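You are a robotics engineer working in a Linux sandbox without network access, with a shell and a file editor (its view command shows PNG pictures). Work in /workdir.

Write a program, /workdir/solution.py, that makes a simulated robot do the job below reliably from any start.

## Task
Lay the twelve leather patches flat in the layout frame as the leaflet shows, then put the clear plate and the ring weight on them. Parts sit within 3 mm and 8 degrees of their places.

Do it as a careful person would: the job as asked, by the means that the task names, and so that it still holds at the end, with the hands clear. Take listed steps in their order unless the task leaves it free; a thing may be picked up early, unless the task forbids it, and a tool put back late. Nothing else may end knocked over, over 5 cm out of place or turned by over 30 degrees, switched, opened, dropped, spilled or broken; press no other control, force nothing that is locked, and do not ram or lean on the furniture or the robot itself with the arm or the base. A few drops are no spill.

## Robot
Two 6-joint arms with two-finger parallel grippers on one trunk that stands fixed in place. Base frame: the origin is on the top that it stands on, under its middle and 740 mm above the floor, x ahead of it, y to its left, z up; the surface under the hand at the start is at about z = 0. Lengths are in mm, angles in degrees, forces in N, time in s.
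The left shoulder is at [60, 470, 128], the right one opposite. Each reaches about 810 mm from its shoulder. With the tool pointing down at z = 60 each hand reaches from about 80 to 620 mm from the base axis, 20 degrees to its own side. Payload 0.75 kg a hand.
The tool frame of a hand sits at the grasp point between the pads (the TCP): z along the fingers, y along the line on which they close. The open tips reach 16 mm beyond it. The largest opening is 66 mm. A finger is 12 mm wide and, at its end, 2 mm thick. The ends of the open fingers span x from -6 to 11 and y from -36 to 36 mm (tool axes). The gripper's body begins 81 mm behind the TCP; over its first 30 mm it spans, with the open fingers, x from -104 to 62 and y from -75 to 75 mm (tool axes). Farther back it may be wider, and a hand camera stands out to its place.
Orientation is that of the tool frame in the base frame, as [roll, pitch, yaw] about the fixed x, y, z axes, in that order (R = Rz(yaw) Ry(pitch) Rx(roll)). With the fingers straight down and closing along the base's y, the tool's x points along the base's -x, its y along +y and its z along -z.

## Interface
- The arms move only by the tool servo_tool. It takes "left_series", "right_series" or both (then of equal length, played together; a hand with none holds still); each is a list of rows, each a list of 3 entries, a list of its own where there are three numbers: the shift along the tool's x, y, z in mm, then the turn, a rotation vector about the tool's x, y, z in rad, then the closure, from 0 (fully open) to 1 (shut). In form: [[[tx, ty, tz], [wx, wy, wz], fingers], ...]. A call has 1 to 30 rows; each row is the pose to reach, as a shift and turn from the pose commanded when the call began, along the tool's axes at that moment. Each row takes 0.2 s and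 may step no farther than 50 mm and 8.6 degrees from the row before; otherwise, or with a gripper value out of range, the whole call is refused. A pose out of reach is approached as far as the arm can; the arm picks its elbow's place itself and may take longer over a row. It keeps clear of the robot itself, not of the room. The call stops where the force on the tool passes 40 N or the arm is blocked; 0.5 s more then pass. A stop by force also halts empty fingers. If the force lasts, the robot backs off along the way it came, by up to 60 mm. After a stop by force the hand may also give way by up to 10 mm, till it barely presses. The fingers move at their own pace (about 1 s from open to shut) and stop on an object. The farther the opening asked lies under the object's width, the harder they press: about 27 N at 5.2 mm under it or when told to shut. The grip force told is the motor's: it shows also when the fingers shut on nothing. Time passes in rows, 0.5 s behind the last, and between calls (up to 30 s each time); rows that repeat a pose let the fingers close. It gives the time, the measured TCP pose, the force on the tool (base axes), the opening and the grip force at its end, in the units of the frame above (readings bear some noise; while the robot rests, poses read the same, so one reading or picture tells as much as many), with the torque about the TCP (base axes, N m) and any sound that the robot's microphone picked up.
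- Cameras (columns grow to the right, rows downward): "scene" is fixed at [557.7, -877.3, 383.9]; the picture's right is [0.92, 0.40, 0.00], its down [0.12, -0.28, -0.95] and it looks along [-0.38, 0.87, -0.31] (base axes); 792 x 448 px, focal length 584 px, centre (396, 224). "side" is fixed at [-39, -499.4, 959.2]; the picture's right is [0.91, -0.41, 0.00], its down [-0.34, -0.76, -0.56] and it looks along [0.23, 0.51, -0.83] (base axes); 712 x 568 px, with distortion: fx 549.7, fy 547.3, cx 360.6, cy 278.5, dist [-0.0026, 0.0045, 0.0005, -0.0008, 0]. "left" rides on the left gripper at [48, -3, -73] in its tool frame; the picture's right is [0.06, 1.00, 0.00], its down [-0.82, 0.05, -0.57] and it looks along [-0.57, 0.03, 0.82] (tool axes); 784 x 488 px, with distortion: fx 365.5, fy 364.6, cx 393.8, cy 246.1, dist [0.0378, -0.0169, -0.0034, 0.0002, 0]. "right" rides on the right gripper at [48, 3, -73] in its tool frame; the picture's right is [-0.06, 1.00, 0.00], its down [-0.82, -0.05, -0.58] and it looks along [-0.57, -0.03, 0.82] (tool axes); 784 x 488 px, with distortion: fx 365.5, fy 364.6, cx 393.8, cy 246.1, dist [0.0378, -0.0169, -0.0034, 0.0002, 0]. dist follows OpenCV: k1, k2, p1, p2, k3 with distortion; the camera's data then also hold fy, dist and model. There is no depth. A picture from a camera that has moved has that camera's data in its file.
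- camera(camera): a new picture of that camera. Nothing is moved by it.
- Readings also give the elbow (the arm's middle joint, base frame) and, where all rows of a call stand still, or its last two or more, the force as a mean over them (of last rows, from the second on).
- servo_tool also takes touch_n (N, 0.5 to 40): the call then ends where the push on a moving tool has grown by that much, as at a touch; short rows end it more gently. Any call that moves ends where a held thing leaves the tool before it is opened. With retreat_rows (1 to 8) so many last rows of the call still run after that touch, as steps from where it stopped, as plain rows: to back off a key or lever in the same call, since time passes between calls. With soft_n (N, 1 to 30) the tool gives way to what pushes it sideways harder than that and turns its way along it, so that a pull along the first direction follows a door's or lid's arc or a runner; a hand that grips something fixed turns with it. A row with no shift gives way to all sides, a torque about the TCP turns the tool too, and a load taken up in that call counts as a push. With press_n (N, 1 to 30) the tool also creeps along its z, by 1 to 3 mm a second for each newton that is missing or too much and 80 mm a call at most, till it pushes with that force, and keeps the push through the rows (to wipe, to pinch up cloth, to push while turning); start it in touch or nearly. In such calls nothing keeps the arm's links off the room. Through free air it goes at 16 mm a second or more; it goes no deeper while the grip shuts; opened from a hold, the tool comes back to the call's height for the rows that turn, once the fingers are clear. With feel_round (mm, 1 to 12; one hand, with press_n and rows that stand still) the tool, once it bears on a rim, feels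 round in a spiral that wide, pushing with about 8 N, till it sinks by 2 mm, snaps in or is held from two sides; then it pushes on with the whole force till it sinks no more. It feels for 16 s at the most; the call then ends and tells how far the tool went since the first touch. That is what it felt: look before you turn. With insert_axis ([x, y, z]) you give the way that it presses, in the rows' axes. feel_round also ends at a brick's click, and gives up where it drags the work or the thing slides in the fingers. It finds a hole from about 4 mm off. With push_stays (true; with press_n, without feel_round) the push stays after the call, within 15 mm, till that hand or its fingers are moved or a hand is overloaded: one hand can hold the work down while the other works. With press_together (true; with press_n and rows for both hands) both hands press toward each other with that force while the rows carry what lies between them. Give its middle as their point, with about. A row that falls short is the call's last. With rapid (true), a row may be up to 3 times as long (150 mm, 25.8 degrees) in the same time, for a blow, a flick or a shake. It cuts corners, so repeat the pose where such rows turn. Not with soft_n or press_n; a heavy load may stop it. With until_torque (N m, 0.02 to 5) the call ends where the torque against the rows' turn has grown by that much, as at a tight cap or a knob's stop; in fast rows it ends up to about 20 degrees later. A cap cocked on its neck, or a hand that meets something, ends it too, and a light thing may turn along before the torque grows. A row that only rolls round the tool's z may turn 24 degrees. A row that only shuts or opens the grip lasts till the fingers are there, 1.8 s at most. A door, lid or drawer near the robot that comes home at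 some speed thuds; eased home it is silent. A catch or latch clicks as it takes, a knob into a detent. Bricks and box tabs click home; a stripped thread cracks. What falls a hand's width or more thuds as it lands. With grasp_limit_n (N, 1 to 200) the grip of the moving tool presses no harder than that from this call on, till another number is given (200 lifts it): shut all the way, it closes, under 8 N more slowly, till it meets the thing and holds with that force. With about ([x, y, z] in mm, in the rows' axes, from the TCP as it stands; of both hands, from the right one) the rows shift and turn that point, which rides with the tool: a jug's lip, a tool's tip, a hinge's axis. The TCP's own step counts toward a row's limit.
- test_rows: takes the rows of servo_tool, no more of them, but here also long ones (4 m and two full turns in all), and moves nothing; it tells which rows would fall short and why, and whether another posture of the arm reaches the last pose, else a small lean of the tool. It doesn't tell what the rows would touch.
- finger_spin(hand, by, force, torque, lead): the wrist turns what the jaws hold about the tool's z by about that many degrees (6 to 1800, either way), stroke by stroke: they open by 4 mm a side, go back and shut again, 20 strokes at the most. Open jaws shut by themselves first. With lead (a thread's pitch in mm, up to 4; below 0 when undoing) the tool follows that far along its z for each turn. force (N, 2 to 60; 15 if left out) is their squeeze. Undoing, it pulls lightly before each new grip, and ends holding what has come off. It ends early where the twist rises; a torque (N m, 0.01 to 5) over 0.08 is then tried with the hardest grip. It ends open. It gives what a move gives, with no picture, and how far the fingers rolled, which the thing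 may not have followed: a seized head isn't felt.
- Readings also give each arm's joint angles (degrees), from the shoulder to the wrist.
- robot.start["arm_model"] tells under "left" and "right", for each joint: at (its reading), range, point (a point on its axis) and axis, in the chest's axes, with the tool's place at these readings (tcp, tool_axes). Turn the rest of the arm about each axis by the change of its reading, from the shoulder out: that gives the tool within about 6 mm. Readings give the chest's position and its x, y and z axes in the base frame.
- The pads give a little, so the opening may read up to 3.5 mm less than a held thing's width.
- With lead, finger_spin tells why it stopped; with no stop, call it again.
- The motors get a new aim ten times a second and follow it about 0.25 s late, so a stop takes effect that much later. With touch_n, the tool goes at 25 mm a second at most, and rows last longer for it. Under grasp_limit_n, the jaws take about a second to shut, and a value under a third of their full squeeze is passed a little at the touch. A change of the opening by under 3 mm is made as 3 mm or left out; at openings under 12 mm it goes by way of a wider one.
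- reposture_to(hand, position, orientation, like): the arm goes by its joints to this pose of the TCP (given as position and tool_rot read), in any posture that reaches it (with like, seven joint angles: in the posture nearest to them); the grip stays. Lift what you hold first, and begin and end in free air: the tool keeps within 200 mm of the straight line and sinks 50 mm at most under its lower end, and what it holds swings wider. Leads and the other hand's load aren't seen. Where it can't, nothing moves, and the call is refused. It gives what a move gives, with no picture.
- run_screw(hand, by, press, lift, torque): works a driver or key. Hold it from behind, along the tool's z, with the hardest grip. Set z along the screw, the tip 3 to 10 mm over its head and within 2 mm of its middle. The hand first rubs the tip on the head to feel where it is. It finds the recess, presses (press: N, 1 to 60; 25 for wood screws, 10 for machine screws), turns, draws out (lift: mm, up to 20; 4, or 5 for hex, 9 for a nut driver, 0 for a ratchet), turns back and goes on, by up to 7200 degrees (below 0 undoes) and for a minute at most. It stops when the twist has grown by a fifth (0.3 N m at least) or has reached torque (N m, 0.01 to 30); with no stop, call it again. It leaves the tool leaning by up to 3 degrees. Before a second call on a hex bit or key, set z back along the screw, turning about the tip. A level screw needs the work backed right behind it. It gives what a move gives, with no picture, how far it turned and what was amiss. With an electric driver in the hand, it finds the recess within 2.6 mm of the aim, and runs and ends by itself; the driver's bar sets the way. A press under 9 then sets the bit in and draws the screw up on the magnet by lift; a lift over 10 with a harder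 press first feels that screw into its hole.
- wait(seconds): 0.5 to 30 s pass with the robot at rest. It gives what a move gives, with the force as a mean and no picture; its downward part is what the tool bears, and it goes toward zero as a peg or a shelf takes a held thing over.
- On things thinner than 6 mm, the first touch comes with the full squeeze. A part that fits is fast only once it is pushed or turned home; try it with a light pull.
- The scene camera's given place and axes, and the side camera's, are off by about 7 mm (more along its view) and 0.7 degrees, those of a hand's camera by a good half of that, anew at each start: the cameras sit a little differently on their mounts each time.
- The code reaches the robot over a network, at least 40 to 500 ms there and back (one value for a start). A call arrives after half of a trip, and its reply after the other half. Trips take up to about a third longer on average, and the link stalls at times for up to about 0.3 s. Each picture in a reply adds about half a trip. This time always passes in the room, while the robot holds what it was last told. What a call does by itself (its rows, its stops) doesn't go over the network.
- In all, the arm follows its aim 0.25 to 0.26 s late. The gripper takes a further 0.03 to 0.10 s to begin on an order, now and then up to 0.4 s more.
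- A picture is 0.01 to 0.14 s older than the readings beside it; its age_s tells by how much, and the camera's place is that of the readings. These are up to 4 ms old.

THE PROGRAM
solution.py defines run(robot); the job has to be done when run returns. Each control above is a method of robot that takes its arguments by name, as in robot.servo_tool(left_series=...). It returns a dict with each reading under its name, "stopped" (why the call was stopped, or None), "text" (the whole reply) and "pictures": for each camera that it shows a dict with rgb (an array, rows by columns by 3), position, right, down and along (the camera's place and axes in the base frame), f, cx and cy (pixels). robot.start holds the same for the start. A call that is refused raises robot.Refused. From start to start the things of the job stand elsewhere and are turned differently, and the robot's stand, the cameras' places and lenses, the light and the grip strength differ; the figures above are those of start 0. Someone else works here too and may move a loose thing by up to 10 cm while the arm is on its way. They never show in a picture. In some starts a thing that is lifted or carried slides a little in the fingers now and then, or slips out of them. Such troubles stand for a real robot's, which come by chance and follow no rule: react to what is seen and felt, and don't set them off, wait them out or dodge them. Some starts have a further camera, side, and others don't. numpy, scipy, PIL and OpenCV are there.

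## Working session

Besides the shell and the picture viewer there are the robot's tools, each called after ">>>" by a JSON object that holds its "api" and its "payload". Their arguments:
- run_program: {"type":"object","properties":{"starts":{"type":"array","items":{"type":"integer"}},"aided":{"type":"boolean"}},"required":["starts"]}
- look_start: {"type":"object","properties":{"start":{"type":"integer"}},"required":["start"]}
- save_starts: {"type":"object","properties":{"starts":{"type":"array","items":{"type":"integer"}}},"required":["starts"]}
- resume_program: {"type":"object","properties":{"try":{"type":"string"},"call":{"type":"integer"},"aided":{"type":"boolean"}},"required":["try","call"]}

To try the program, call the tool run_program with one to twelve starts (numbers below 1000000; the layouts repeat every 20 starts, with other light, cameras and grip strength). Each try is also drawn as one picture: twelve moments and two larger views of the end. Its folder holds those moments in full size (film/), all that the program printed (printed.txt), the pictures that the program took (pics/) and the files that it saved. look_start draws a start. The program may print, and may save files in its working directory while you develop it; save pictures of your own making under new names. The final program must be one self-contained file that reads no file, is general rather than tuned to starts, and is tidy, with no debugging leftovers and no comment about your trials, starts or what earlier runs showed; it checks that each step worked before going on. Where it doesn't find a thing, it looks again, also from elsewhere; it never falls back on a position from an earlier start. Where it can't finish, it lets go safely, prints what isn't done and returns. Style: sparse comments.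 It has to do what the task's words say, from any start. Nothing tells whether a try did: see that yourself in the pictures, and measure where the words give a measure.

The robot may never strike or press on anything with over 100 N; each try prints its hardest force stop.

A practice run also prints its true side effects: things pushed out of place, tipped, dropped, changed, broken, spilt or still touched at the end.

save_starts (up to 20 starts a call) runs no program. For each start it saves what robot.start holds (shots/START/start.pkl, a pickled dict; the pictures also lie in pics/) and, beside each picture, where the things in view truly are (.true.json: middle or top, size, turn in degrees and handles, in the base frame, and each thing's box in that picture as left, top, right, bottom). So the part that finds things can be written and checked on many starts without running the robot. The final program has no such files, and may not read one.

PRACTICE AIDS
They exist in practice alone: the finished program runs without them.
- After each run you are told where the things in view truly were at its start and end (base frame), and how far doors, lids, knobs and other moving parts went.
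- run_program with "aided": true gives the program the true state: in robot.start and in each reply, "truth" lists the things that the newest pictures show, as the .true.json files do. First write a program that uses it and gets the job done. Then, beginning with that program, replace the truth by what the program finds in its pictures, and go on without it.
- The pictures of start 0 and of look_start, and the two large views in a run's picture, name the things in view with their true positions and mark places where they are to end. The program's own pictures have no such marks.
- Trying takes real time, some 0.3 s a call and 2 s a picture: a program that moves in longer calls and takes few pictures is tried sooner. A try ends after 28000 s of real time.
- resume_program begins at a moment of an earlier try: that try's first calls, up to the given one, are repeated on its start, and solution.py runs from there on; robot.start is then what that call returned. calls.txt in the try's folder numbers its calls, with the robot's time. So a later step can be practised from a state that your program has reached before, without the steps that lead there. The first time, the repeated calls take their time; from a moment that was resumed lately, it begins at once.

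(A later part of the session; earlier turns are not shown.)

```bash
cd /workdir && ls && cat mk.sh && wc -l src/*.py && cat src/00_head.py src/10_things.py
```

```text
arm1.py
e1.py
e2.py
e3.py
e4.py
kin.py
lib0.py
mk.sh
pics
runs
shots
solution.py
src
start0
tmp
#!/bin/bash
# mk.sh [final]
cd /workdir; if [ "$1" = final ]; then cat src/[0-8]*.py > solution.py; else cat src/[0-9]*.py $1 > solution.py; fi
   68 src/00_head.py
  163 src/10_things.py
  256 src/20_vision.py
  271 src/30_arm.py
  218 src/40_job.py
   31 src/90_debug.py
 1007 total
"""Lay twelve leather patches in the layout frame, then put on the clear plate and the ring weight.

Poses are 4x4 matrices in the base frame, lengths are in mm and angles in degrees. A "shift" is six
numbers: a move, and a turn about the thing's own origin. The hand cameras find every thing by its
edges, and each sighting also calibrates the arm that made it.
"""
import cv2
import numpy as np
from numpy.linalg import inv, norm
from scipy.spatial.transform import Rotation

RAD = np.pi / 180


class Trouble(Exception):
    """A step did not work."""


def turn(vector):
    return cv2.Rodrigues(np.asarray(vector, float) * RAD)[0]


def turn_of(R):
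    return Rotation.from_matrix(R).as_rotvec() / RAD


def pose(p=(0, 0, 0), R=np.eye(3)):
    T = np.eye(4)
    T[:3, :3], T[:3, 3] = R, p
    return T


def level(p, yaw):
    return pose(p, turn([0, 0, yaw]))


def yaw_of(T):
    return np.arctan2(T[1, 0], T[0, 0]) / RAD


def tilt_of(T):
    return np.arccos(np.clip(T[2, 2], -1, 1)) / RAD


def carry(T, points):
    return np.asarray(points) @ T[:3, :3].T + T[:3, 3]


def shifted(T, shift):
    return pose(T[:3, 3] + shift[:3], turn(shift[3:]) @ T[:3, :3])


def shift_between(A, B):
    return np.r_[B[:3, 3] - A[:3, 3], turn_of(B[:3, :3] @ A[:3, :3].T)]


def raised(T, dz):
    return pose([0, 0, dz]) @ T


def unit(v):
    return v / norm(v, axis=-1, keepdims=True)


def spread(move, height, tilt, yaw):
    return np.diag(np.square([move, move, height, tilt, tilt, yaw], dtype=float))


# ---------------------------------------------------------------- the things, as edge models

class Outline:
    """Edge points of a thing, each with the foot of the wall under it and that wall's facing.

    brighter is 1 or -1 where the side that the wall faces is known to be the brighter or darker one.
    clear marks edges of clear plastic, which show by their tint alone.
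    """

    def __init__(self, rows):
        rows = np.concatenate(rows)
        self.top, self.foot, self.along, self.facing = (rows[:, i:i + 3] for i in (0, 3, 6, 9))
        self.brighter, self.clear = rows[:, 12], rows[:, 13] > 0


def wall(a, b, top, foot, gap=3., skip=3., slope=0., brighter=0, clear=False):
    """Outline rows of a straight wall from a to b that faces to the right of that way."""
    a, b = np.asarray(a, float), np.asarray(b, float)
    length, along = norm(b - a), unit(b - a)
    facing = np.array([along[1], -along[0]])
    steps = np.linspace(skip, length - skip, max(2, int((length - 2 * skip) / gap) + 1))
    return np.array([[*p, top, *(p + slope * facing), foot, *along, 0, *facing, 0, brighter, clear]
                     for p in a + steps[:, None] * along])


def circle(radius, count, centre=(0, 0)):
    angles = np.arange(count) * 2 * np.pi / count
    return centre + radius * np.c_[np.cos(angles), np.sin(angles)]


def hoop(radius, top, foot, count, centre=(0, 0), outward=1, brighter=0, clear=False):
    """Outline rows of a round wall."""
    return np.array([[*p, top, *p, foot, -y, x, 0, x, y, 0, brighter, clear]
                     for p, (x, y) in zip(circle(radius, count, centre), circle(outward, count))])


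def sides(corners):
    return list(zip(corners, np.roll(corners, -1, axis=0)))


def box(x0, x1, y0, y1):
    return np.array([[x0, y0], [x1, y0], [x1, y1], [x0, y1]], float)


def inset(corners, by):
    """The counter-clockwise polygon with each side moved inward by its own amount."""
    normals = np.array([unit(b - a)[::-1] * [-1, 1] for a, b in sides(corners)])
    offsets = (normals * corners).sum(1) + by
    return np.array([np.linalg.solve(normals[[i - 1, i]], offsets[[i - 1, i]]) for i in range(len(corners))])


class Thing:
    """pose is None until the thing is found; slot is its place in the estimate."""
    colour = None
    smear, faint, stark, probes = 2., .1, .04, 28
    pose = None
    slot = None

    def outline(self, eye):
        return self.edges

    def hull(self):
        return np.array([[*c, z] for c in self.corners for z in (0, self.height)])


# The frame's x runs from its FRONT label to its back, its y to the left.
FRAME_HALF = (85., 125.)
WELL_HALF = (68., 106.2)
RIM_Z, FLOOR_Z = 18.4, 16.
RIB_TOP, RIB_SLOPE = .62, .51
PATCH_THICK = 4.5
BOARD_Z, PEDESTAL_Z = 9., 17.
LONG_RIBS = [(45.73, 60.26), (4.28, -7.36), (-58.28, -48.82)]
CROSS_RIBS = [[(-20.94, -32.05), (17.70, 29.60)], [(-25.40, -11.08), (33.05, 25.73)],
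              [(-23.89, -33.11), (23.82, 7.54)], [(-27.80, -15.94), (21.57, 31.59)]]
CROSS_SPANS = [(55, 105), (0, 55), (-55, 0), (-105, -55)]
COLOURS = [("black", "grey", "brown"), ("red", "black", "grey"), ("brown", "red", "black"), ("black", "grey", "red")]
PATCH_INSET = {True: 2.2, False: 2.4}
PIN_Y, PIN_TOP = 115.8, 37.
PLATE_THICK, HOLE_RADIUS, BAR_Z = 5.5, 4., 21.
POST_HEAD = [(9., 57.), (5.9, 60.)]
RING_RADIUS, BORE_RADIUS, RING_HEIGHT, RING_BEVEL = 27., 10., 32., 2.


def cell_corners(column, row):
    """Rib middles and rim faces round a cell, counter-clockwise, and which of its sides are ribs."""
    def line(a, b):
        return np.cross([*a, 1.], [*b, 1.])
    x, y = WELL_HALF
    lengthwise = [line((-70, a), (70, b)) for a, b in [(y, y), *LONG_RIBS, (-y, -y)]]
    y0, y1 = CROSS_SPANS[column]
    crosswise = [line((a, y0), (b, y1)) for a, b in [(-x, -x), *CROSS_RIBS[column], (x, x)]]
    lines = [lengthwise[column + 1], crosswise[row + 1], lengthwise[column], crosswise[row]]
    corners = np.array([np.cross(lines[i - 1], lines[i]) for i in range(4)])
    return corners[:, :2] / corners[:, 2:], np.array([column < 3, row < 2, column > 0, row > 0])


class Patch(Thing):
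    """Its origin is the middle of its underside; seat is its place in the frame."""
    height = PATCH_THICK

    def __init__(self, column, row):
        shade = COLOURS[column][row]
        self.name = "%s patch of column %d" % (shade, column + 1)
        self.colour = "neutral" if shade in ("black", "grey") else shade
        cell, self.ribbed = cell_corners(column, row)
        self.cell = inset(cell, RIB_TOP * self.ribbed)
        corners = inset(cell, [PATCH_INSET[r] for r in self.ribbed])
        moments = cv2.moments(corners.astype(np.float32))
        middle = np.array([moments["m10"], moments["m01"]]) / moments["m00"]
        self.corners, self.seat = corners - middle, pose([*middle, FLOOR_Z])
        self.edges = Outline([wall(a, b, self.height, 0, gap=2.5) for a, b in sides(self.corners)])
        self.laid = False


class Frame(Thing):
    name = "layout frame"
    probes = 180
    height = RIM_Z
    corners = box(-FRAME_HALF[0], FRAME_HALF[0], -FRAME_HALF[1], FRAME_HALF[1])

    def __init__(self, patches):
        self.patches = patches
        self.rim = [wall(a, b, RIM_Z, RIM_Z, gap=4) for a, b in sides(self.corners)]
        self.rim += [wall(a, b, RIM_Z, RIM_Z, skip=2) for a, b in sides(box(-82.6, -70.5, -30, 30))]
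        self.empty = [[wall(b, a, RIM_Z, FLOOR_Z, skip=5, slope=RIB_SLOPE * rib, brighter=int(rib))
                       for (a, b), rib in zip(sides(p.cell), p.ribbed)] for p in patches]
        self.filled = [[wall(b, a, RIM_Z, RIM_Z, skip=5)
                        for (a, b), rib in zip(sides(p.cell), p.ribbed) if not rib] for p in patches]

    def outline(self, eye):
        cells = [filled if p.laid else empty for p, empty, filled in zip(self.patches, self.empty, self.filled)]
        return Outline(self.rim + sum(cells, []))


class Plate(Thing):
    """Its origin is the middle of its underside, its y runs through the two holes."""
    name = "clear plate"
    height, smear, faint, stark, probes = PLATE_THICK, 4., .13, .02, 120
    corners = box(-70, 70, -125, 125)
    seat = pose([0, 0, FLOOR_Z + PATCH_THICK])

    def __init__(self):
        rows = [wall(a, b, self.height, 0, gap=5, brighter=-1, clear=True) for a, b in sides(self.corners)]
        rows += [hoop(HOLE_RADIUS, self.height, 0, 12, (0, y), -1, -1, True) for y in (-PIN_Y, PIN_Y)]
        rows += [hoop(radius, z, z, 20) for radius, z in POST_HEAD]
        self.edges = Outline(rows)

    def hull(self):
        return np.array([[*p, z] for p in circle(POST_HEAD[0][0], 12) for z in (self.height, POST_HEAD[1][1])])


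class Ring(Thing):
    name = "ring weight"
    colour, height = "blue", RING_HEIGHT
    corners = circle(RING_RADIUS, 16)

    def outline(self, eye):
        low, high = (hoop(RING_RADIUS, z, z, 48) for z in (RING_BEVEL, self.height - RING_BEVEL))
        near = ((eye - low[:, :3]) * low[:, 9:12]).sum(1) > 0
        return Outline([low[near], high[~near], hoop(BORE_RADIUS, self.height, self.height, 20, outward=-1)])
```

```bash
cd /workdir && cat src/20_vision.py
```

```text
# ---------------------------------------------------------------- pictures

# Colours as (log red/green, log blue/green), less the same for the wood of the table.
SHADES = {"wood": (0, .02), "rim": (.11, -.17), "neutral": (-.16, .29), "brown": (.23, -.07),
          "red": (.7, .2), "rib": (.7, .52), "blue": (-.5, .5)}


def finger_corners(opening):
    """Per finger, in the tool frame: up its outer edge, the tip's three corners, up its inner edge."""
    shape = np.array([[14.69, 14.91, -14], [8.81, 1.44, 16], [8.81, 0, 16], [-1.26, 0, 16], [-12.02, 2.95, -14]])
    return [(shape + [0, opening / 2, 0]) * [1, side, 1] for side in (1, -1)]


def chroma(rgb):
    logs = np.log(rgb + .02)
    return logs[..., ::2] - logs[..., 1:2]


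def tint(rgb):
    """A grey picture in which the clear plate is a little brighter than what lies behind it."""
    return chroma(rgb) @ np.float32([[-2.3] * 3, [.35] * 3])


def sample(image, px):
    px = px.astype(np.float32)
    return cv2.remap(image, px[..., 0], px[..., 1], cv2.INTER_LINEAR, borderMode=cv2.BORDER_REPLICATE)


class View:
    """A picture of a hand camera. free marks the pixels that neither the fingers nor their load hide."""

    def __init__(self, picture, arm):
        self.arm = arm
        self.focal = np.array([picture["f"], picture.get("fy", picture["f"])])
        self.centre = np.array([picture["cx"], picture["cy"]])
        self.dist = picture.get("dist", np.zeros(5))
        self.rgb = cv2.GaussianBlur(picture["rgb"].astype(np.float32) / 255, (0, 0), .7)
        self.free = np.zeros(self.rgb.shape[:2], np.uint8)
        self.free[4:-4, 4:-4] = 1
        for outer, *tip, inner in finger_corners(arm.opening + 1):
            out = [0, np.sign(outer[1]), 0]
            far = [outer + np.multiply(out, 30) + [6, 0, -15], outer + np.multiply(out, 70) + [6, 0, -15]]
            rim = self.pixels(carry(inv(arm.mount), [*far[::-1], outer, *tip, inner]))
            rim = np.vstack([rim, rim[-1] + 3 * (rim[-1] - rim[-2])])
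            self.hide(np.vstack([rim, [rim[0, 0], rim[-1, 1]]]))
        self.bright = np.percentile(self.rgb[::4, ::4, 1][self.free[::4, ::4] > 0], 80)
        self.rgb /= self.bright

    @property
    def camera(self):
        return self.arm.camera

    def pixels(self, points):
        xy = np.clip(points[..., :2] / np.maximum(points[..., 2:], 1), -1.5, 1.5)
        x, y = xy[..., 0], xy[..., 1]
        k1, k2, p1, p2, k3 = self.dist
        r = x * x + y * y
        radial = 1 + r * (k1 + r * (k2 + r * k3))
        bent = [x * radial + 2 * p1 * x * y + p2 * (r + 2 * x * x), y * radial + p1 * (r + 2 * y * y) + 2 * p2 * x * y]
        return np.stack(bent, -1) * self.focal + self.centre

    def project(self, points):
        return self.pixels(carry(inv(self.camera), points))

    def hide(self, polygon, margin=4):
        polygon = [polygon.round().astype(np.int32)]
        cv2.fillPoly(self.free, polygon, 0)
        cv2.polylines(self.free, polygon, True, 0, 2 * margin + 1)

    def hide_thing(self, thing, T):
        self.hide(cv2.convexHull(self.project(carry(T, thing.hull())).astype(np.float32))[:, 0])

    def shows(self, px):
        return cv2.remap(self.free, *np.moveaxis(np.atleast_2d(px.T).T.astype(np.float32)[None], -1, 0),
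                         cv2.INTER_NEAREST)[0] > 0

    def wood(self):
        return np.median(chroma(self.rgb[::4, ::4][self.free[::4, ::4] > 0]), 0)

    def shade(self, rgb, name):
        """How surely each colour is of the named shade rather than any other, from 0 to 1."""
        tone = chroma(rgb) - self.arm.wood
        far = {k: norm(tone - np.float32(v), axis=-1) for k, v in SHADES.items()}
        own = far.pop(name)
        return np.clip(.5 + (np.min(list(far.values()), 0) - own) / .12, 0, 1)

    def profiles(self, px, normal, reach, smear):
        """Colours across each edge point, in half pixels, averaged along the edge."""
        steps = np.arange(-reach, reach + .1, .5)
        across = px[:, None] + steps[:, None] * normal[:, None]
        slides = np.linspace(-smear, smear, 2 * int(smear / 1.5) + 1)
        return sum(sample(self.rgb, across + s * (normal[:, ::-1] * [1, -1])[:, None]) for s in slides) / len(slides)


class Sighting:
    """shift: from the guess to the pose seen; info: how well each direction was seen."""

    def __init__(self, guess, shift, info, agree, count, share):
        self.pose, self.shift, self.info = shifted(guess, shift), shift, info
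        self.agree, self.count, self.share = agree, count, share


def edge_candidates(view, thing, T, reach):
    """For each visible edge point: its pixel, normal and place, and the edges near it with their merits.

    Where a wall is in view, an edge in the picture may be its foot or its top, so it counts as either.
    """
    eye = carry(inv(T), view.camera[:3, 3])
    edges = thing.outline(eye)
    wall_seen = ((eye - edges.foot) * edges.facing).sum(1) > 0
    points = carry(T, np.where(wall_seen[:, None], edges.foot, edges.top))
    px, top = view.project(points), view.project(carry(T, edges.top))
    normal = unit((view.project(points + edges.along @ T[:3, :3].T) - px)[:, ::-1] * [1, -1] + 1e-9)
    outward = view.project(points + edges.facing @ T[:3, :3].T) - px
    normal *= np.where((outward * normal).sum(1) < 0, -1, 1)[:, None]
    keep = view.shows(px) & view.shows(top)
    if keep.sum() < 12:
        return None
    px, top, normal, points, brighter, clear = (a[keep] for a in (px, top, normal, points, edges.brighter, edges.clear))
    crease = np.clip(((px - top) * normal).sum(1), 0, 20)[:, None]
    span = reach + int(crease.max()) + 4
    colours = view.profiles(px, normal, span, thing.smear)
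    rise = np.gradient(np.where(clear[:, None, None], tint(colours), colours), axis=1) * 2
    strength = np.sqrt(norm(rise, axis=2))
    before, after = np.roll(strength, 1, 1), np.roll(strength, -1, 1)
    place = np.arange(-span, span + .1, .5) + .25 * (before - after) / np.minimum(before + after - 2 * strength, -1e-6)
    strength *= np.where(rise[..., 1] * brighter[:, None] < 0, .2, 1)
    peaks = np.minimum(strength, np.where(clear, .27, 9)[:, None]) * (strength >= before) * (strength > after)
    own = .25 + .75 * view.shade(colours, thing.colour) if thing.colour else np.ones_like(peaks)

    def beside(values, by):
        columns = np.arange(values.shape[1]) + np.round(2 * by).astype(int)
        return np.take_along_axis(values, np.clip(columns + np.zeros((len(px), 1), int), 0, values.shape[1] - 1), 1)

    as_foot = peaks * beside(own, -crease - 2.5), beside(strength, -crease)
    as_top = peaks * beside(own, np.array(-2.5)) * .9 * (crease > 1) * (brighter[:, None] == 0), beside(strength, crease)
    offsets = np.hstack([place, place + crease])
    clarity = np.hstack([as_foot[0], as_top[0]]) * (abs(offsets) <= reach)
    merit = clarity * (1 + .5 * np.minimum(np.hstack([as_foot[1], as_top[1]]) / (clarity + 1e-6), 1))
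    order = np.argsort(-merit, 1)[:, :8]
    return px, normal, points, keep.mean(), *(np.take_along_axis(a, order, 1) for a in (offsets, merit, clarity))


def track(view, thing, guess, doubt, reaches=(12, 4, 3)):
    """Fit the thing's edges to the picture, starting from a guess with the covariance doubt."""
    shift, prior = np.zeros(6), inv(doubt)
    for reach in reaches:
        T = shifted(guess, shift)
        found = edge_candidates(view, thing, T, reach)
        if found is None:
            return None
        px, normal, points, share, offsets, merit, clarity = found
        moves = [np.broadcast_to(axis, points.shape) for axis in np.eye(3)]
        moves += [np.cross(axis * RAD, points - T[:3, 3]) for axis in np.eye(3)]
        J = np.stack([((view.project(points + .1 * m) - px) * normal).sum(1) * 10 for m in moves], 1)
        step, rows = np.zeros(6), np.arange(len(px))
        for width in np.geomspace(reach, max(reach / 5, .7), 7):
            best = np.argmax(merit * np.exp(-.5 * ((offsets - (J @ step)[:, None]) / (width + .7)) ** 2), 1)
            seen, clear = offsets[rows, best], np.clip((clarity[rows, best] - thing.faint) / .06, 0, 1)
            weight = clear / (1 + ((seen - J @ step) / width) ** 2) ** 2 / max(1, width / 2) ** 2
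            info = J.T @ (J * weight[:, None])
            step = np.linalg.solve(info + prior, J.T @ (weight * seen) - prior @ shift)
        good = clear * (abs(seen - J @ step) < 1)
        shift = shift_between(guess, shifted(T, step))
    result = Sighting(guess, shift, info, good.mean(), good.sum(), share)
    result.debug = (px + normal * np.clip(seen, -9, 9)[:, None], good, seen - J @ step, clarity[rows, best], points, normal)
    return result


def search(view, thing, z, centre, radius, yaws, scales=(1,), keep=4):
    """The likeliest level poses of a thing with its foot at height z, from a top-down copy of the picture."""
    reach = int(norm(thing.corners, axis=1).max() * max(scales) / 2) + 5
    count = int(radius / 2)
    axis = np.arange(-2 * (count + reach), 2 * (count + reach) + 1.)
    ground = np.stack(np.meshgrid(axis + centre[0], axis + centre[1], [z + thing.height], indexing="ij"), -1)[:, :, 0]
    px = view.project(ground).astype(np.float32)
    flat = sample(cv2.GaussianBlur(view.rgb, (0, 0), .8), px)
    free = cv2.remap(view.free, px[..., 0], px[..., 1], cv2.INTER_NEAREST)[::2, ::2] > 0
    dx, dy = (cv2.Sobel(flat, -1, *order) / 8 for order in ((0, 1), (1, 0)))
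    layers = []
    for angle in np.arange(8) * np.pi / 8:
        c, s = np.float32(np.cos(angle)), np.float32(np.sin(angle))
        across = np.maximum(norm(dx * c + dy * s, axis=2) - norm(dy * c - dx * s, axis=2), 0)
        across = cv2.GaussianBlur(cv2.dilate(np.sqrt(np.minimum(across / thing.stark, 1)), np.ones((3, 3))), (0, 0), 1.2)
        layers.append(np.where(free, across[::2, ::2], np.float32(.35)))
    edges = thing.outline(carry(inv(pose([*centre, z])), view.camera[:3, 3]))
    pick = slice(None, None, max(1, len(edges.top) // thing.probes))
    spots, facing = edges.top[pick, :2], np.arctan2(edges.facing[pick, 1], edges.facing[pick, 0])
    if thing.colour:
        shade = np.where(free, view.shade(flat[::2, ::2], thing.colour), .5).astype(np.float32)
        layers += [shade, -shade / 2]
        outward = edges.facing[pick, :2]
        spots = np.vstack([spots, spots - 3 * outward, spots + 5 * outward])
    size = 2 * count + 1
    best, which, trials = np.full((size, size), -9, np.float32), np.zeros((size, size), int), []
    for scale in scales:
        for yaw in yaws:
            kinds = np.round((facing + yaw * RAD) * 8 / np.pi).astype(int) % 8
            kinds = np.r_[kinds, np.repeat([8, 9], len(kinds))]
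            total = np.zeros((size, size), np.float32)
            for (i, j), kind in zip(np.round(spots @ turn([0, 0, yaw])[:2, :2].T * scale / 2).astype(int) + reach, kinds):
                total += layers[kind][i:i + size, j:j + size]
            total /= len(facing)
            which[total > best] = len(trials)
            best = np.maximum(best, total)
            trials.append((scale, yaw))
    found, eye = [], view.camera[:3, 3]
    for _ in range(keep):
        i, j = np.unravel_index(best.argmax(), best.shape)
        scale, yaw = trials[which[i, j]]
        top = eye + ([centre[0] + 2 * (i - count), centre[1] + 2 * (j - count), z + thing.height] - eye) / scale
        found.append((best[i, j], level(top - [0, 0, thing.height], yaw)))
        best[max(i - 4, 0):i + 5, max(j - 4, 0):j + 5] = -9
    return found


def find_mount(pictures, arm):
    """The camera's true place on the hand, from the outline of the open fingers."""
    view = View(dict(pictures[0], rgb=np.max([p["rgb"] for p in pictures], 0)), arm)
    view.rgb = np.log(view.rgb.mean(2) + .1)
    points, along = [], []
    for (e, d, a, b, c), side in zip(finger_corners(arm.opening), (1, -1)):
        for p, q in ((e, d), (a, b), (b, c)):
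            points += [p + (q - p) * f for f in np.linspace(.12, .88, 12)]
            along += [unit(q - p) * side] * 12
    points, along = np.array(points), np.array(along)

    def outline(shift):
        T = inv(shifted(arm.mount, shift))
        px = view.pixels(carry(T, points))
        return px, unit((view.pixels(carry(T, points + along)) - px)[:, ::-1] * [-1, 1])

    def contrast(shift):
        px, normal = outline(shift)
        outside, inside = sample(view.rgb, np.array([px + 5 * normal, px - 5 * normal]))
        return np.clip(outside - inside, 0, .5).mean()

    axis = np.arange(-14, 14.1, 2)
    shift = max((np.r_[x, y, z, 0, 0, 0] for x in axis for y in axis for z in axis), key=contrast)
    view.rgb, prior = np.exp(view.rgb), inv(spread(5, 5, .3, .3))
    for reach in (10, 6, 4, 3, 3):
        px, normal = outline(shift)
        J = np.stack([((outline(shift + .01 * e)[0] - px) * normal).sum(1) * 100 for e in np.eye(6)], 1)
        grey = view.profiles(px, normal, reach + 1, 2)
        rise, rows = grey[:, 2:] - grey[:, :-2], np.arange(len(px))
        best = np.argmax(rise[:, 1:-1], 1) + 1
        a, b, c = (rise[rows, best + i] for i in (-1, 0, 1))
        seen = (best - 1) / 2 - reach + np.clip(.25 * (a - c) / np.minimum(a - 2 * b + c, -1e-6), -.5, .5)
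        step = np.zeros(6)
        for width in np.geomspace(reach, reach / 6, 5):
            weight = 4 / (1 + ((seen - J @ step) / width) ** 2) ** 2
            step = np.linalg.solve(J.T @ (J * weight[:, None]) + prior, J.T @ (weight * seen) - prior @ shift)
        shift = shift + step
    return shifted(arm.mount, shift), np.mean(abs(seen - J @ step) < .7)
```

```bash
cd /workdir && cat src/30_arm.py
```

```text
# ---------------------------------------------------------------- the arms

SHOULDER = np.array([60., 470., 128.])
UPPER_ARM, FOREARM, HAND = np.array([59.55, 0, 300.]), 300., 199.8
UPPER_LEAN = np.arctan2(UPPER_ARM[0], UPPER_ARM[2])
TOOL_AXES = np.array([[0, 0, 1.], [0, 1, 0], [-1, 0, 0]])
DOWN = np.diag([-1., 1., -1.])
TIPS = np.array([3.8, 0, 16.])
FULL_OPENING = 66.
BACK_ROOM = 103.
# An arm's errors: six joint offsets, six ways to flex, a shift of the camera, a move of the shoulder.
ARM_DOUBT = np.r_[[2.] * 6, [.9] * 6, [.35] * 3, [.15] * 3, [.8] * 3]


def forward(q, side):
    """The tool's pose at six joint angles; side is 1 for the left arm and -1 for the right one."""
    R = turn([0, 0, -side * q[0]]) @ turn([0, q[1], 0])
    elbow = SHOULDER * [1, side, 1] + R @ UPPER_ARM
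    R = R @ turn([0, q[2] - 90, 0])
    wrist = elbow + R[:, 0] * FOREARM
    R = R @ turn([-side * q[3], 0, 0]) @ turn([0, q[4], 0]) @ turn([-side * q[5], 0, 0])
    return pose(wrist + R[:, 0] * HAND, R @ TOOL_AXES)


def backward(T, side):
    wrist = T[:3, 3] - T[:3, 2] * HAND - SHOULDER * [1, side, 1]
    upper, out = norm(UPPER_ARM), norm(wrist[:2])
    bend = np.arccos(np.clip((wrist @ wrist - upper ** 2 - FOREARM ** 2) / (2 * upper * FOREARM), -1, 1))
    swing = np.arctan2(wrist[1], wrist[0]) / RAD
    lift = np.arctan2(out, wrist[2]) - np.arctan2(FOREARM * np.sin(bend), upper + FOREARM * np.cos(bend))
    M = (turn([0, 0, swing]) @ turn([0, (lift + bend) / RAD - 90, 0])).T @ T[:3, :3] @ TOOL_AXES.T
    rest = [lift - UPPER_LEAN, bend + UPPER_LEAN, -side * np.arctan2(M[1, 0], -M[2, 0]),
            np.arccos(np.clip(M[0, 0], -1, 1)), -side * np.arctan2(M[0, 1], M[0, 2])]
    return np.r_[-side * swing, np.array(rest) / RAD]


def joint_error(q, errors):
    upper, fore = np.sin(q[1] * RAD + UPPER_LEAN), np.sin((q[1] + q[2]) * RAD)
    hand = forward(np.r_[0, q[1:]], 1)[0, 2]
    flex = errors[6:12] * [upper, fore, hand, fore, hand, hand]
    return errors[:6] + [0, flex[:3].sum(), flex[3:5].sum(), 0, flex[5], 0]


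def true_tool(q, side, errors):
    return pose(errors[18:21]) @ forward(q + joint_error(q, errors), side)


def lever(q):
    return norm(UPPER_ARM) * np.sin(q[1] * RAD + UPPER_LEAN) + FOREARM * np.sin((q[1] + q[2]) * RAD)


class Joints:
    """How far the aim has to lead each joint: by its sag, and by its play in the way that it turns."""

    def __init__(self):
        self.ways = np.zeros(6)
        self.learnt = np.zeros((6, 2))
        self.P = np.tile(np.diag([.5, .1]) ** 2, (6, 1, 1))

    def lead(self, q, ways):
        play = np.array([.15, .3 + .0018 * lever(q), .4, .08, .22, .13])
        sag = np.array([0, .0025 * lever(q), .4, 0, 0, 0])
        return ways * np.maximum(play + self.learnt[:, 1], 0) + self.learnt[:, 0] - sag

    def unsettle(self, by):
        self.P += np.diag([.04 + by, .015 + by / 4]) ** 2

    def learn(self, miss):
        for j in np.flatnonzero(abs(self.ways) > .9):
            h = np.array([1, self.ways[j]])
            gain = self.P[j] @ h / (h @ self.P[j] @ h + .16 ** 2)
            self.learnt[j] = np.clip(self.learnt[j] + gain * miss[j], [-3, -.5], [3, 1])
            self.P[j] -= np.outer(gain, h @ self.P[j])


class Estimate:
    """A Kalman filter over the errors of both arms and the poses of the things."""

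    def __init__(self, things):
        self.things = things
        size = len(ARM_DOUBT)
        self.errors = np.zeros(2 * size)
        self.arm_slots = {1: slice(0, size), -1: slice(size, 2 * size)}
        for i, thing in enumerate(things):
            thing.slot = slice(2 * size + 6 * i, 2 * size + 6 * i + 6)
        self.P = np.diag(np.r_[ARM_DOUBT, ARM_DOUBT, np.ones(6 * len(things))] ** 2)

    def put(self, thing, T, doubt):
        thing.pose = T
        self.P[thing.slot], self.P[:, thing.slot] = 0, 0
        self.P[thing.slot, thing.slot] = doubt

    def loosen(self, thing, move, yaw):
        self.P[thing.slot, thing.slot] += spread(move, 0, 0, yaw)

    def effect(self, arm, point):
        """How each error of the arm shifts a point that rides with its camera."""
        H, errors, here = np.zeros((6, len(self.P))), arm.errors, pose(point)
        local = inv(arm.camera) @ here
        for i, step in enumerate(np.eye(len(errors)) * .01):
            H[:, arm.slot.start + i] = shift_between(here, arm.camera_with(errors + step) @ local) * 100
        return H

    def expect(self, arm, thing):
        H = -self.effect(arm, thing.pose[:3, 3])
        H[:, thing.slot] = np.eye(6)
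        return H, H @ self.P @ H.T + arm.unmodelled

    def learn(self, arm, thing, sighting):
        H, S = self.expect(arm, thing)
        gain = self.P @ H.T
        step = gain @ np.linalg.solve(S, shift_between(thing.pose, sighting.pose))
        self.P -= gain @ sighting.info @ inv(np.eye(6) + S @ sighting.info) @ gain.T
        self.P = (self.P + self.P.T) / 2
        self.P[arm.slot, arm.slot] += np.diag((ARM_DOUBT * .012) ** 2)
        self.errors += step[:len(self.errors)]
        for other in self.things:
            if other.pose is not None:
                other.pose = shifted(other.pose, step[other.slot])


class Arm:
    """One arm. Its poses are true ones: the readings, corrected by the estimate of its errors."""

    def __init__(self, robot, name, estimate):
        self.robot, self.name, self.estimate = robot, name, estimate
        self.side = 1 if name == "left" else -1
        self.slot = estimate.arm_slots[self.side]
        self.read(robot.start)
        picture = robot.start["pictures"][name]
        axes = np.array([picture[k] for k in ("right", "down", "along")]).T
        self.mount = inv(forward(self.q, self.side)) @ pose(picture["position"], Rotation.from_matrix(axes).as_matrix())
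        self.wood = np.zeros(2, np.float32)
        self.unmodelled = spread(.3, .3, .1, .1)
        self.aim, self.closure, self.joints = self.q.copy(), 0., Joints()

    def read(self, reply):
        R = Rotation.from_euler("xyz", reply[self.name + "_tool_rot"], degrees=True).as_matrix()
        self.q = backward(pose(reply[self.name + "_position"], R), self.side)
        self.opening = reply[self.name + "_gripper_width"]
        self.stretched = reply[self.name + "_joint angles"][3] < 23
        self.known = None

    @property
    def errors(self):
        return self.estimate.errors[self.slot]

    @property
    def tool(self):
        return true_tool(self.q, self.side, self.errors)

    def camera_with(self, errors):
        return true_tool(self.q, self.side, errors) @ shifted(self.mount, errors[12:18])

    @property
    def camera(self):
        key = (self.errors.tobytes(), self.mount.tobytes())
        if self.known is None or self.known[0] != key:
            self.known = key, self.camera_with(self.errors)
        return self.known[1]

    def joints_for(self, T):
        true = q = backward(pose(-self.errors[18:21]) @ T, self.side)
        for _ in range(3):
            q = true - joint_error(q, self.errors)
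        return q

    def reaches(self, T, bend=36):
        q = self.joints_for(T)
        return q[2] > bend and 12 < q[4] < 120 and abs(q[3]) < 80 and abs(q[5]) < 166

    def within_reach(self, T):
        inward = -unit(np.r_[T[:2, 3] - SHOULDER[:2] * [1, self.side], 0])
        while self.joints_for(T)[2] < 40:
            T = pose(5 * inward) @ T
        return T

    def off_the_wall(self, T):
        """T, leaned as far as needed to keep the upper arm from swinging out behind the shoulder."""
        outward = unit(np.r_[T[:2, 3] - SHOULDER[:2] * [1, self.side], 0])
        for _ in range(60):
            swing, lift = self.joints_for(T)[:2] * RAD
            if (20 - UPPER_ARM[2] * np.sin(lift)) * np.sin(swing) + 30 * np.cos(swing) < BACK_ROOM:
                break
            T = shifted(T, np.r_[0, 0, 0, np.cross([0, 0, .5], outward)])
        return T

    def send(self, aims, **options):
        origin = inv(forward(self.aim, self.side))
        rows = [origin @ forward(q, self.side) for q in aims]
        rows = [[T[:3, 3].tolist(), (turn_of(T[:3, :3]) * RAD).tolist(), self.closure] for T in rows]
        reply = self.robot.servo_tool(**{self.name + "_series": rows}, **options)
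        self.read(reply)
        self.aim = aims[-1]
        if reply["stopped"]:
            self.aim = self.q.copy()
            self.joints.unsettle(1.)
            raise Trouble("%s arm: %s" % (self.name, reply["stopped"]))

    def follow(self, path, ways=None, touching=False):
        """Run through joint angles, aiming beyond them by the play and the sag of the joints."""
        ways, last, aims = self.joints.ways if ways is None else ways, self.q, [self.aim]
        self.joints.unsettle(.012 * abs(path[-1] - self.q)[:5].max())
        for q in path:
            ways = np.clip(ways + (q - last) / .05, -1, 1)
            aim, last = q + self.joints.lead(q, ways), q
            gap = shift_between(forward(aims[-1], self.side), forward(aim, self.side))
            parts = int(max(norm(gap[:3]) / 45, norm(gap[3:]) / 8)) + 1
            aims += list(np.linspace(aims[-1], aim, parts + 1)[1:])
        for i in range(1, len(aims), 30):
            self.send(aims[i:i + 30])
        self.joints.ways = ways
        if not touching:
            self.joints.learn(last - self.q)

    def fold(self):
        """Bend a stretched arm by its joints, as a straight move might bend the elbow the wrong way."""
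        q = self.joints_for(self.within_reach(self.tool))
        goal = forward(q, self.side)
        angles = Rotation.from_matrix(goal[:3, :3]).as_euler("xyz", degrees=True)
        self.read(self.robot.reposture_to(hand=self.name, position=goal[:3, 3].tolist(), orientation=angles.tolist(),
                                          like=np.insert(q, 2, 0).tolist()))
        self.aim = q

    def move(self, *goals, step=28.):
        """Straight lines through the goals, the wrist rolling by the way that is open to it."""
        if self.stretched:
            self.fold()
        path, here, q0 = [], self.tool, self.q
        for goal in goals:
            if not self.reaches(goal, bend=27):
                raise Trouble("the %s arm cannot reach %s" % (self.name, goal[:3, 3].round()))
            q1 = self.joints_for(goal)
            lean = np.cross(here[:3, 2], goal[:3, 2])
            lean = lean * np.arcsin(min(norm(lean), 1)) / max(norm(lean), 1e-9) / RAD
            turning = norm(lean) + abs(q1[5] - q0[5] - q1[0] + q0[0]) + abs(q1[3] - q0[3]) / 2
            count = int(max(norm(goal[:3, 3] - here[:3, 3]) / step, turning / 5, abs(q1 - q0).max() / 6)) + 1
            for part in np.arange(1, count + 1) / count:
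                q = self.joints_for(self.off_the_wall(shifted(here, np.r_[goal[:3, 3] - here[:3, 3], lean] * part)))
                path.append(np.r_[q[:5], q0[5] + (q1[5] - q0[5]) * part])
            here, q0 = goal, q1
        self.follow(path)

    def settle(self, goal, across=1., height=1., angle=1., tries=8, point=TIPS):
        """Correct by the readings till a point of the tool is at its place in the goal."""
        for attempt in range(tries + 1):
            miss = shift_between(self.tool @ pose(point), goal @ pose(point))
            if norm(miss[:2]) < across and abs(miss[2]) < height and abs(miss[5]) < angle and norm(miss[3:5]) < 1.2:
                return True
            if attempt == tries:
                return False
            q = self.by_wrist(miss, point)
            rest = shift_between(true_tool(q, self.side, self.errors) @ pose(point), goal @ pose(point))
            if abs(rest[2]) > height or norm(rest[3:5]) > 1:
                q = self.joints_for(goal)
            self.follow([np.where(abs(q - self.q) < .06, self.q, q)], np.zeros(6))

    def by_wrist(self, miss, point):
        """Joint angles that mend a small miss with the wrist alone, which is finer than the arm."""
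        here = self.tool @ pose(point)
        J = [shift_between(here, true_tool(self.q + e, self.side, self.errors) @ pose(point)) for e in np.eye(6)[3:] * .1]
        return self.q + np.r_[0, 0, 0, .1 * np.linalg.solve(np.array(J).T[[0, 1, 5]], miss[[0, 1, 5]])]

    def grip(self, opening, **options):
        self.closure = float(np.clip(1 - opening / FULL_OPENING, 0, 1))
        self.send([self.aim] * 2, **options)

    def look(self):
        return View(self.robot.camera(camera=self.name)["pictures"][self.name], self)
```

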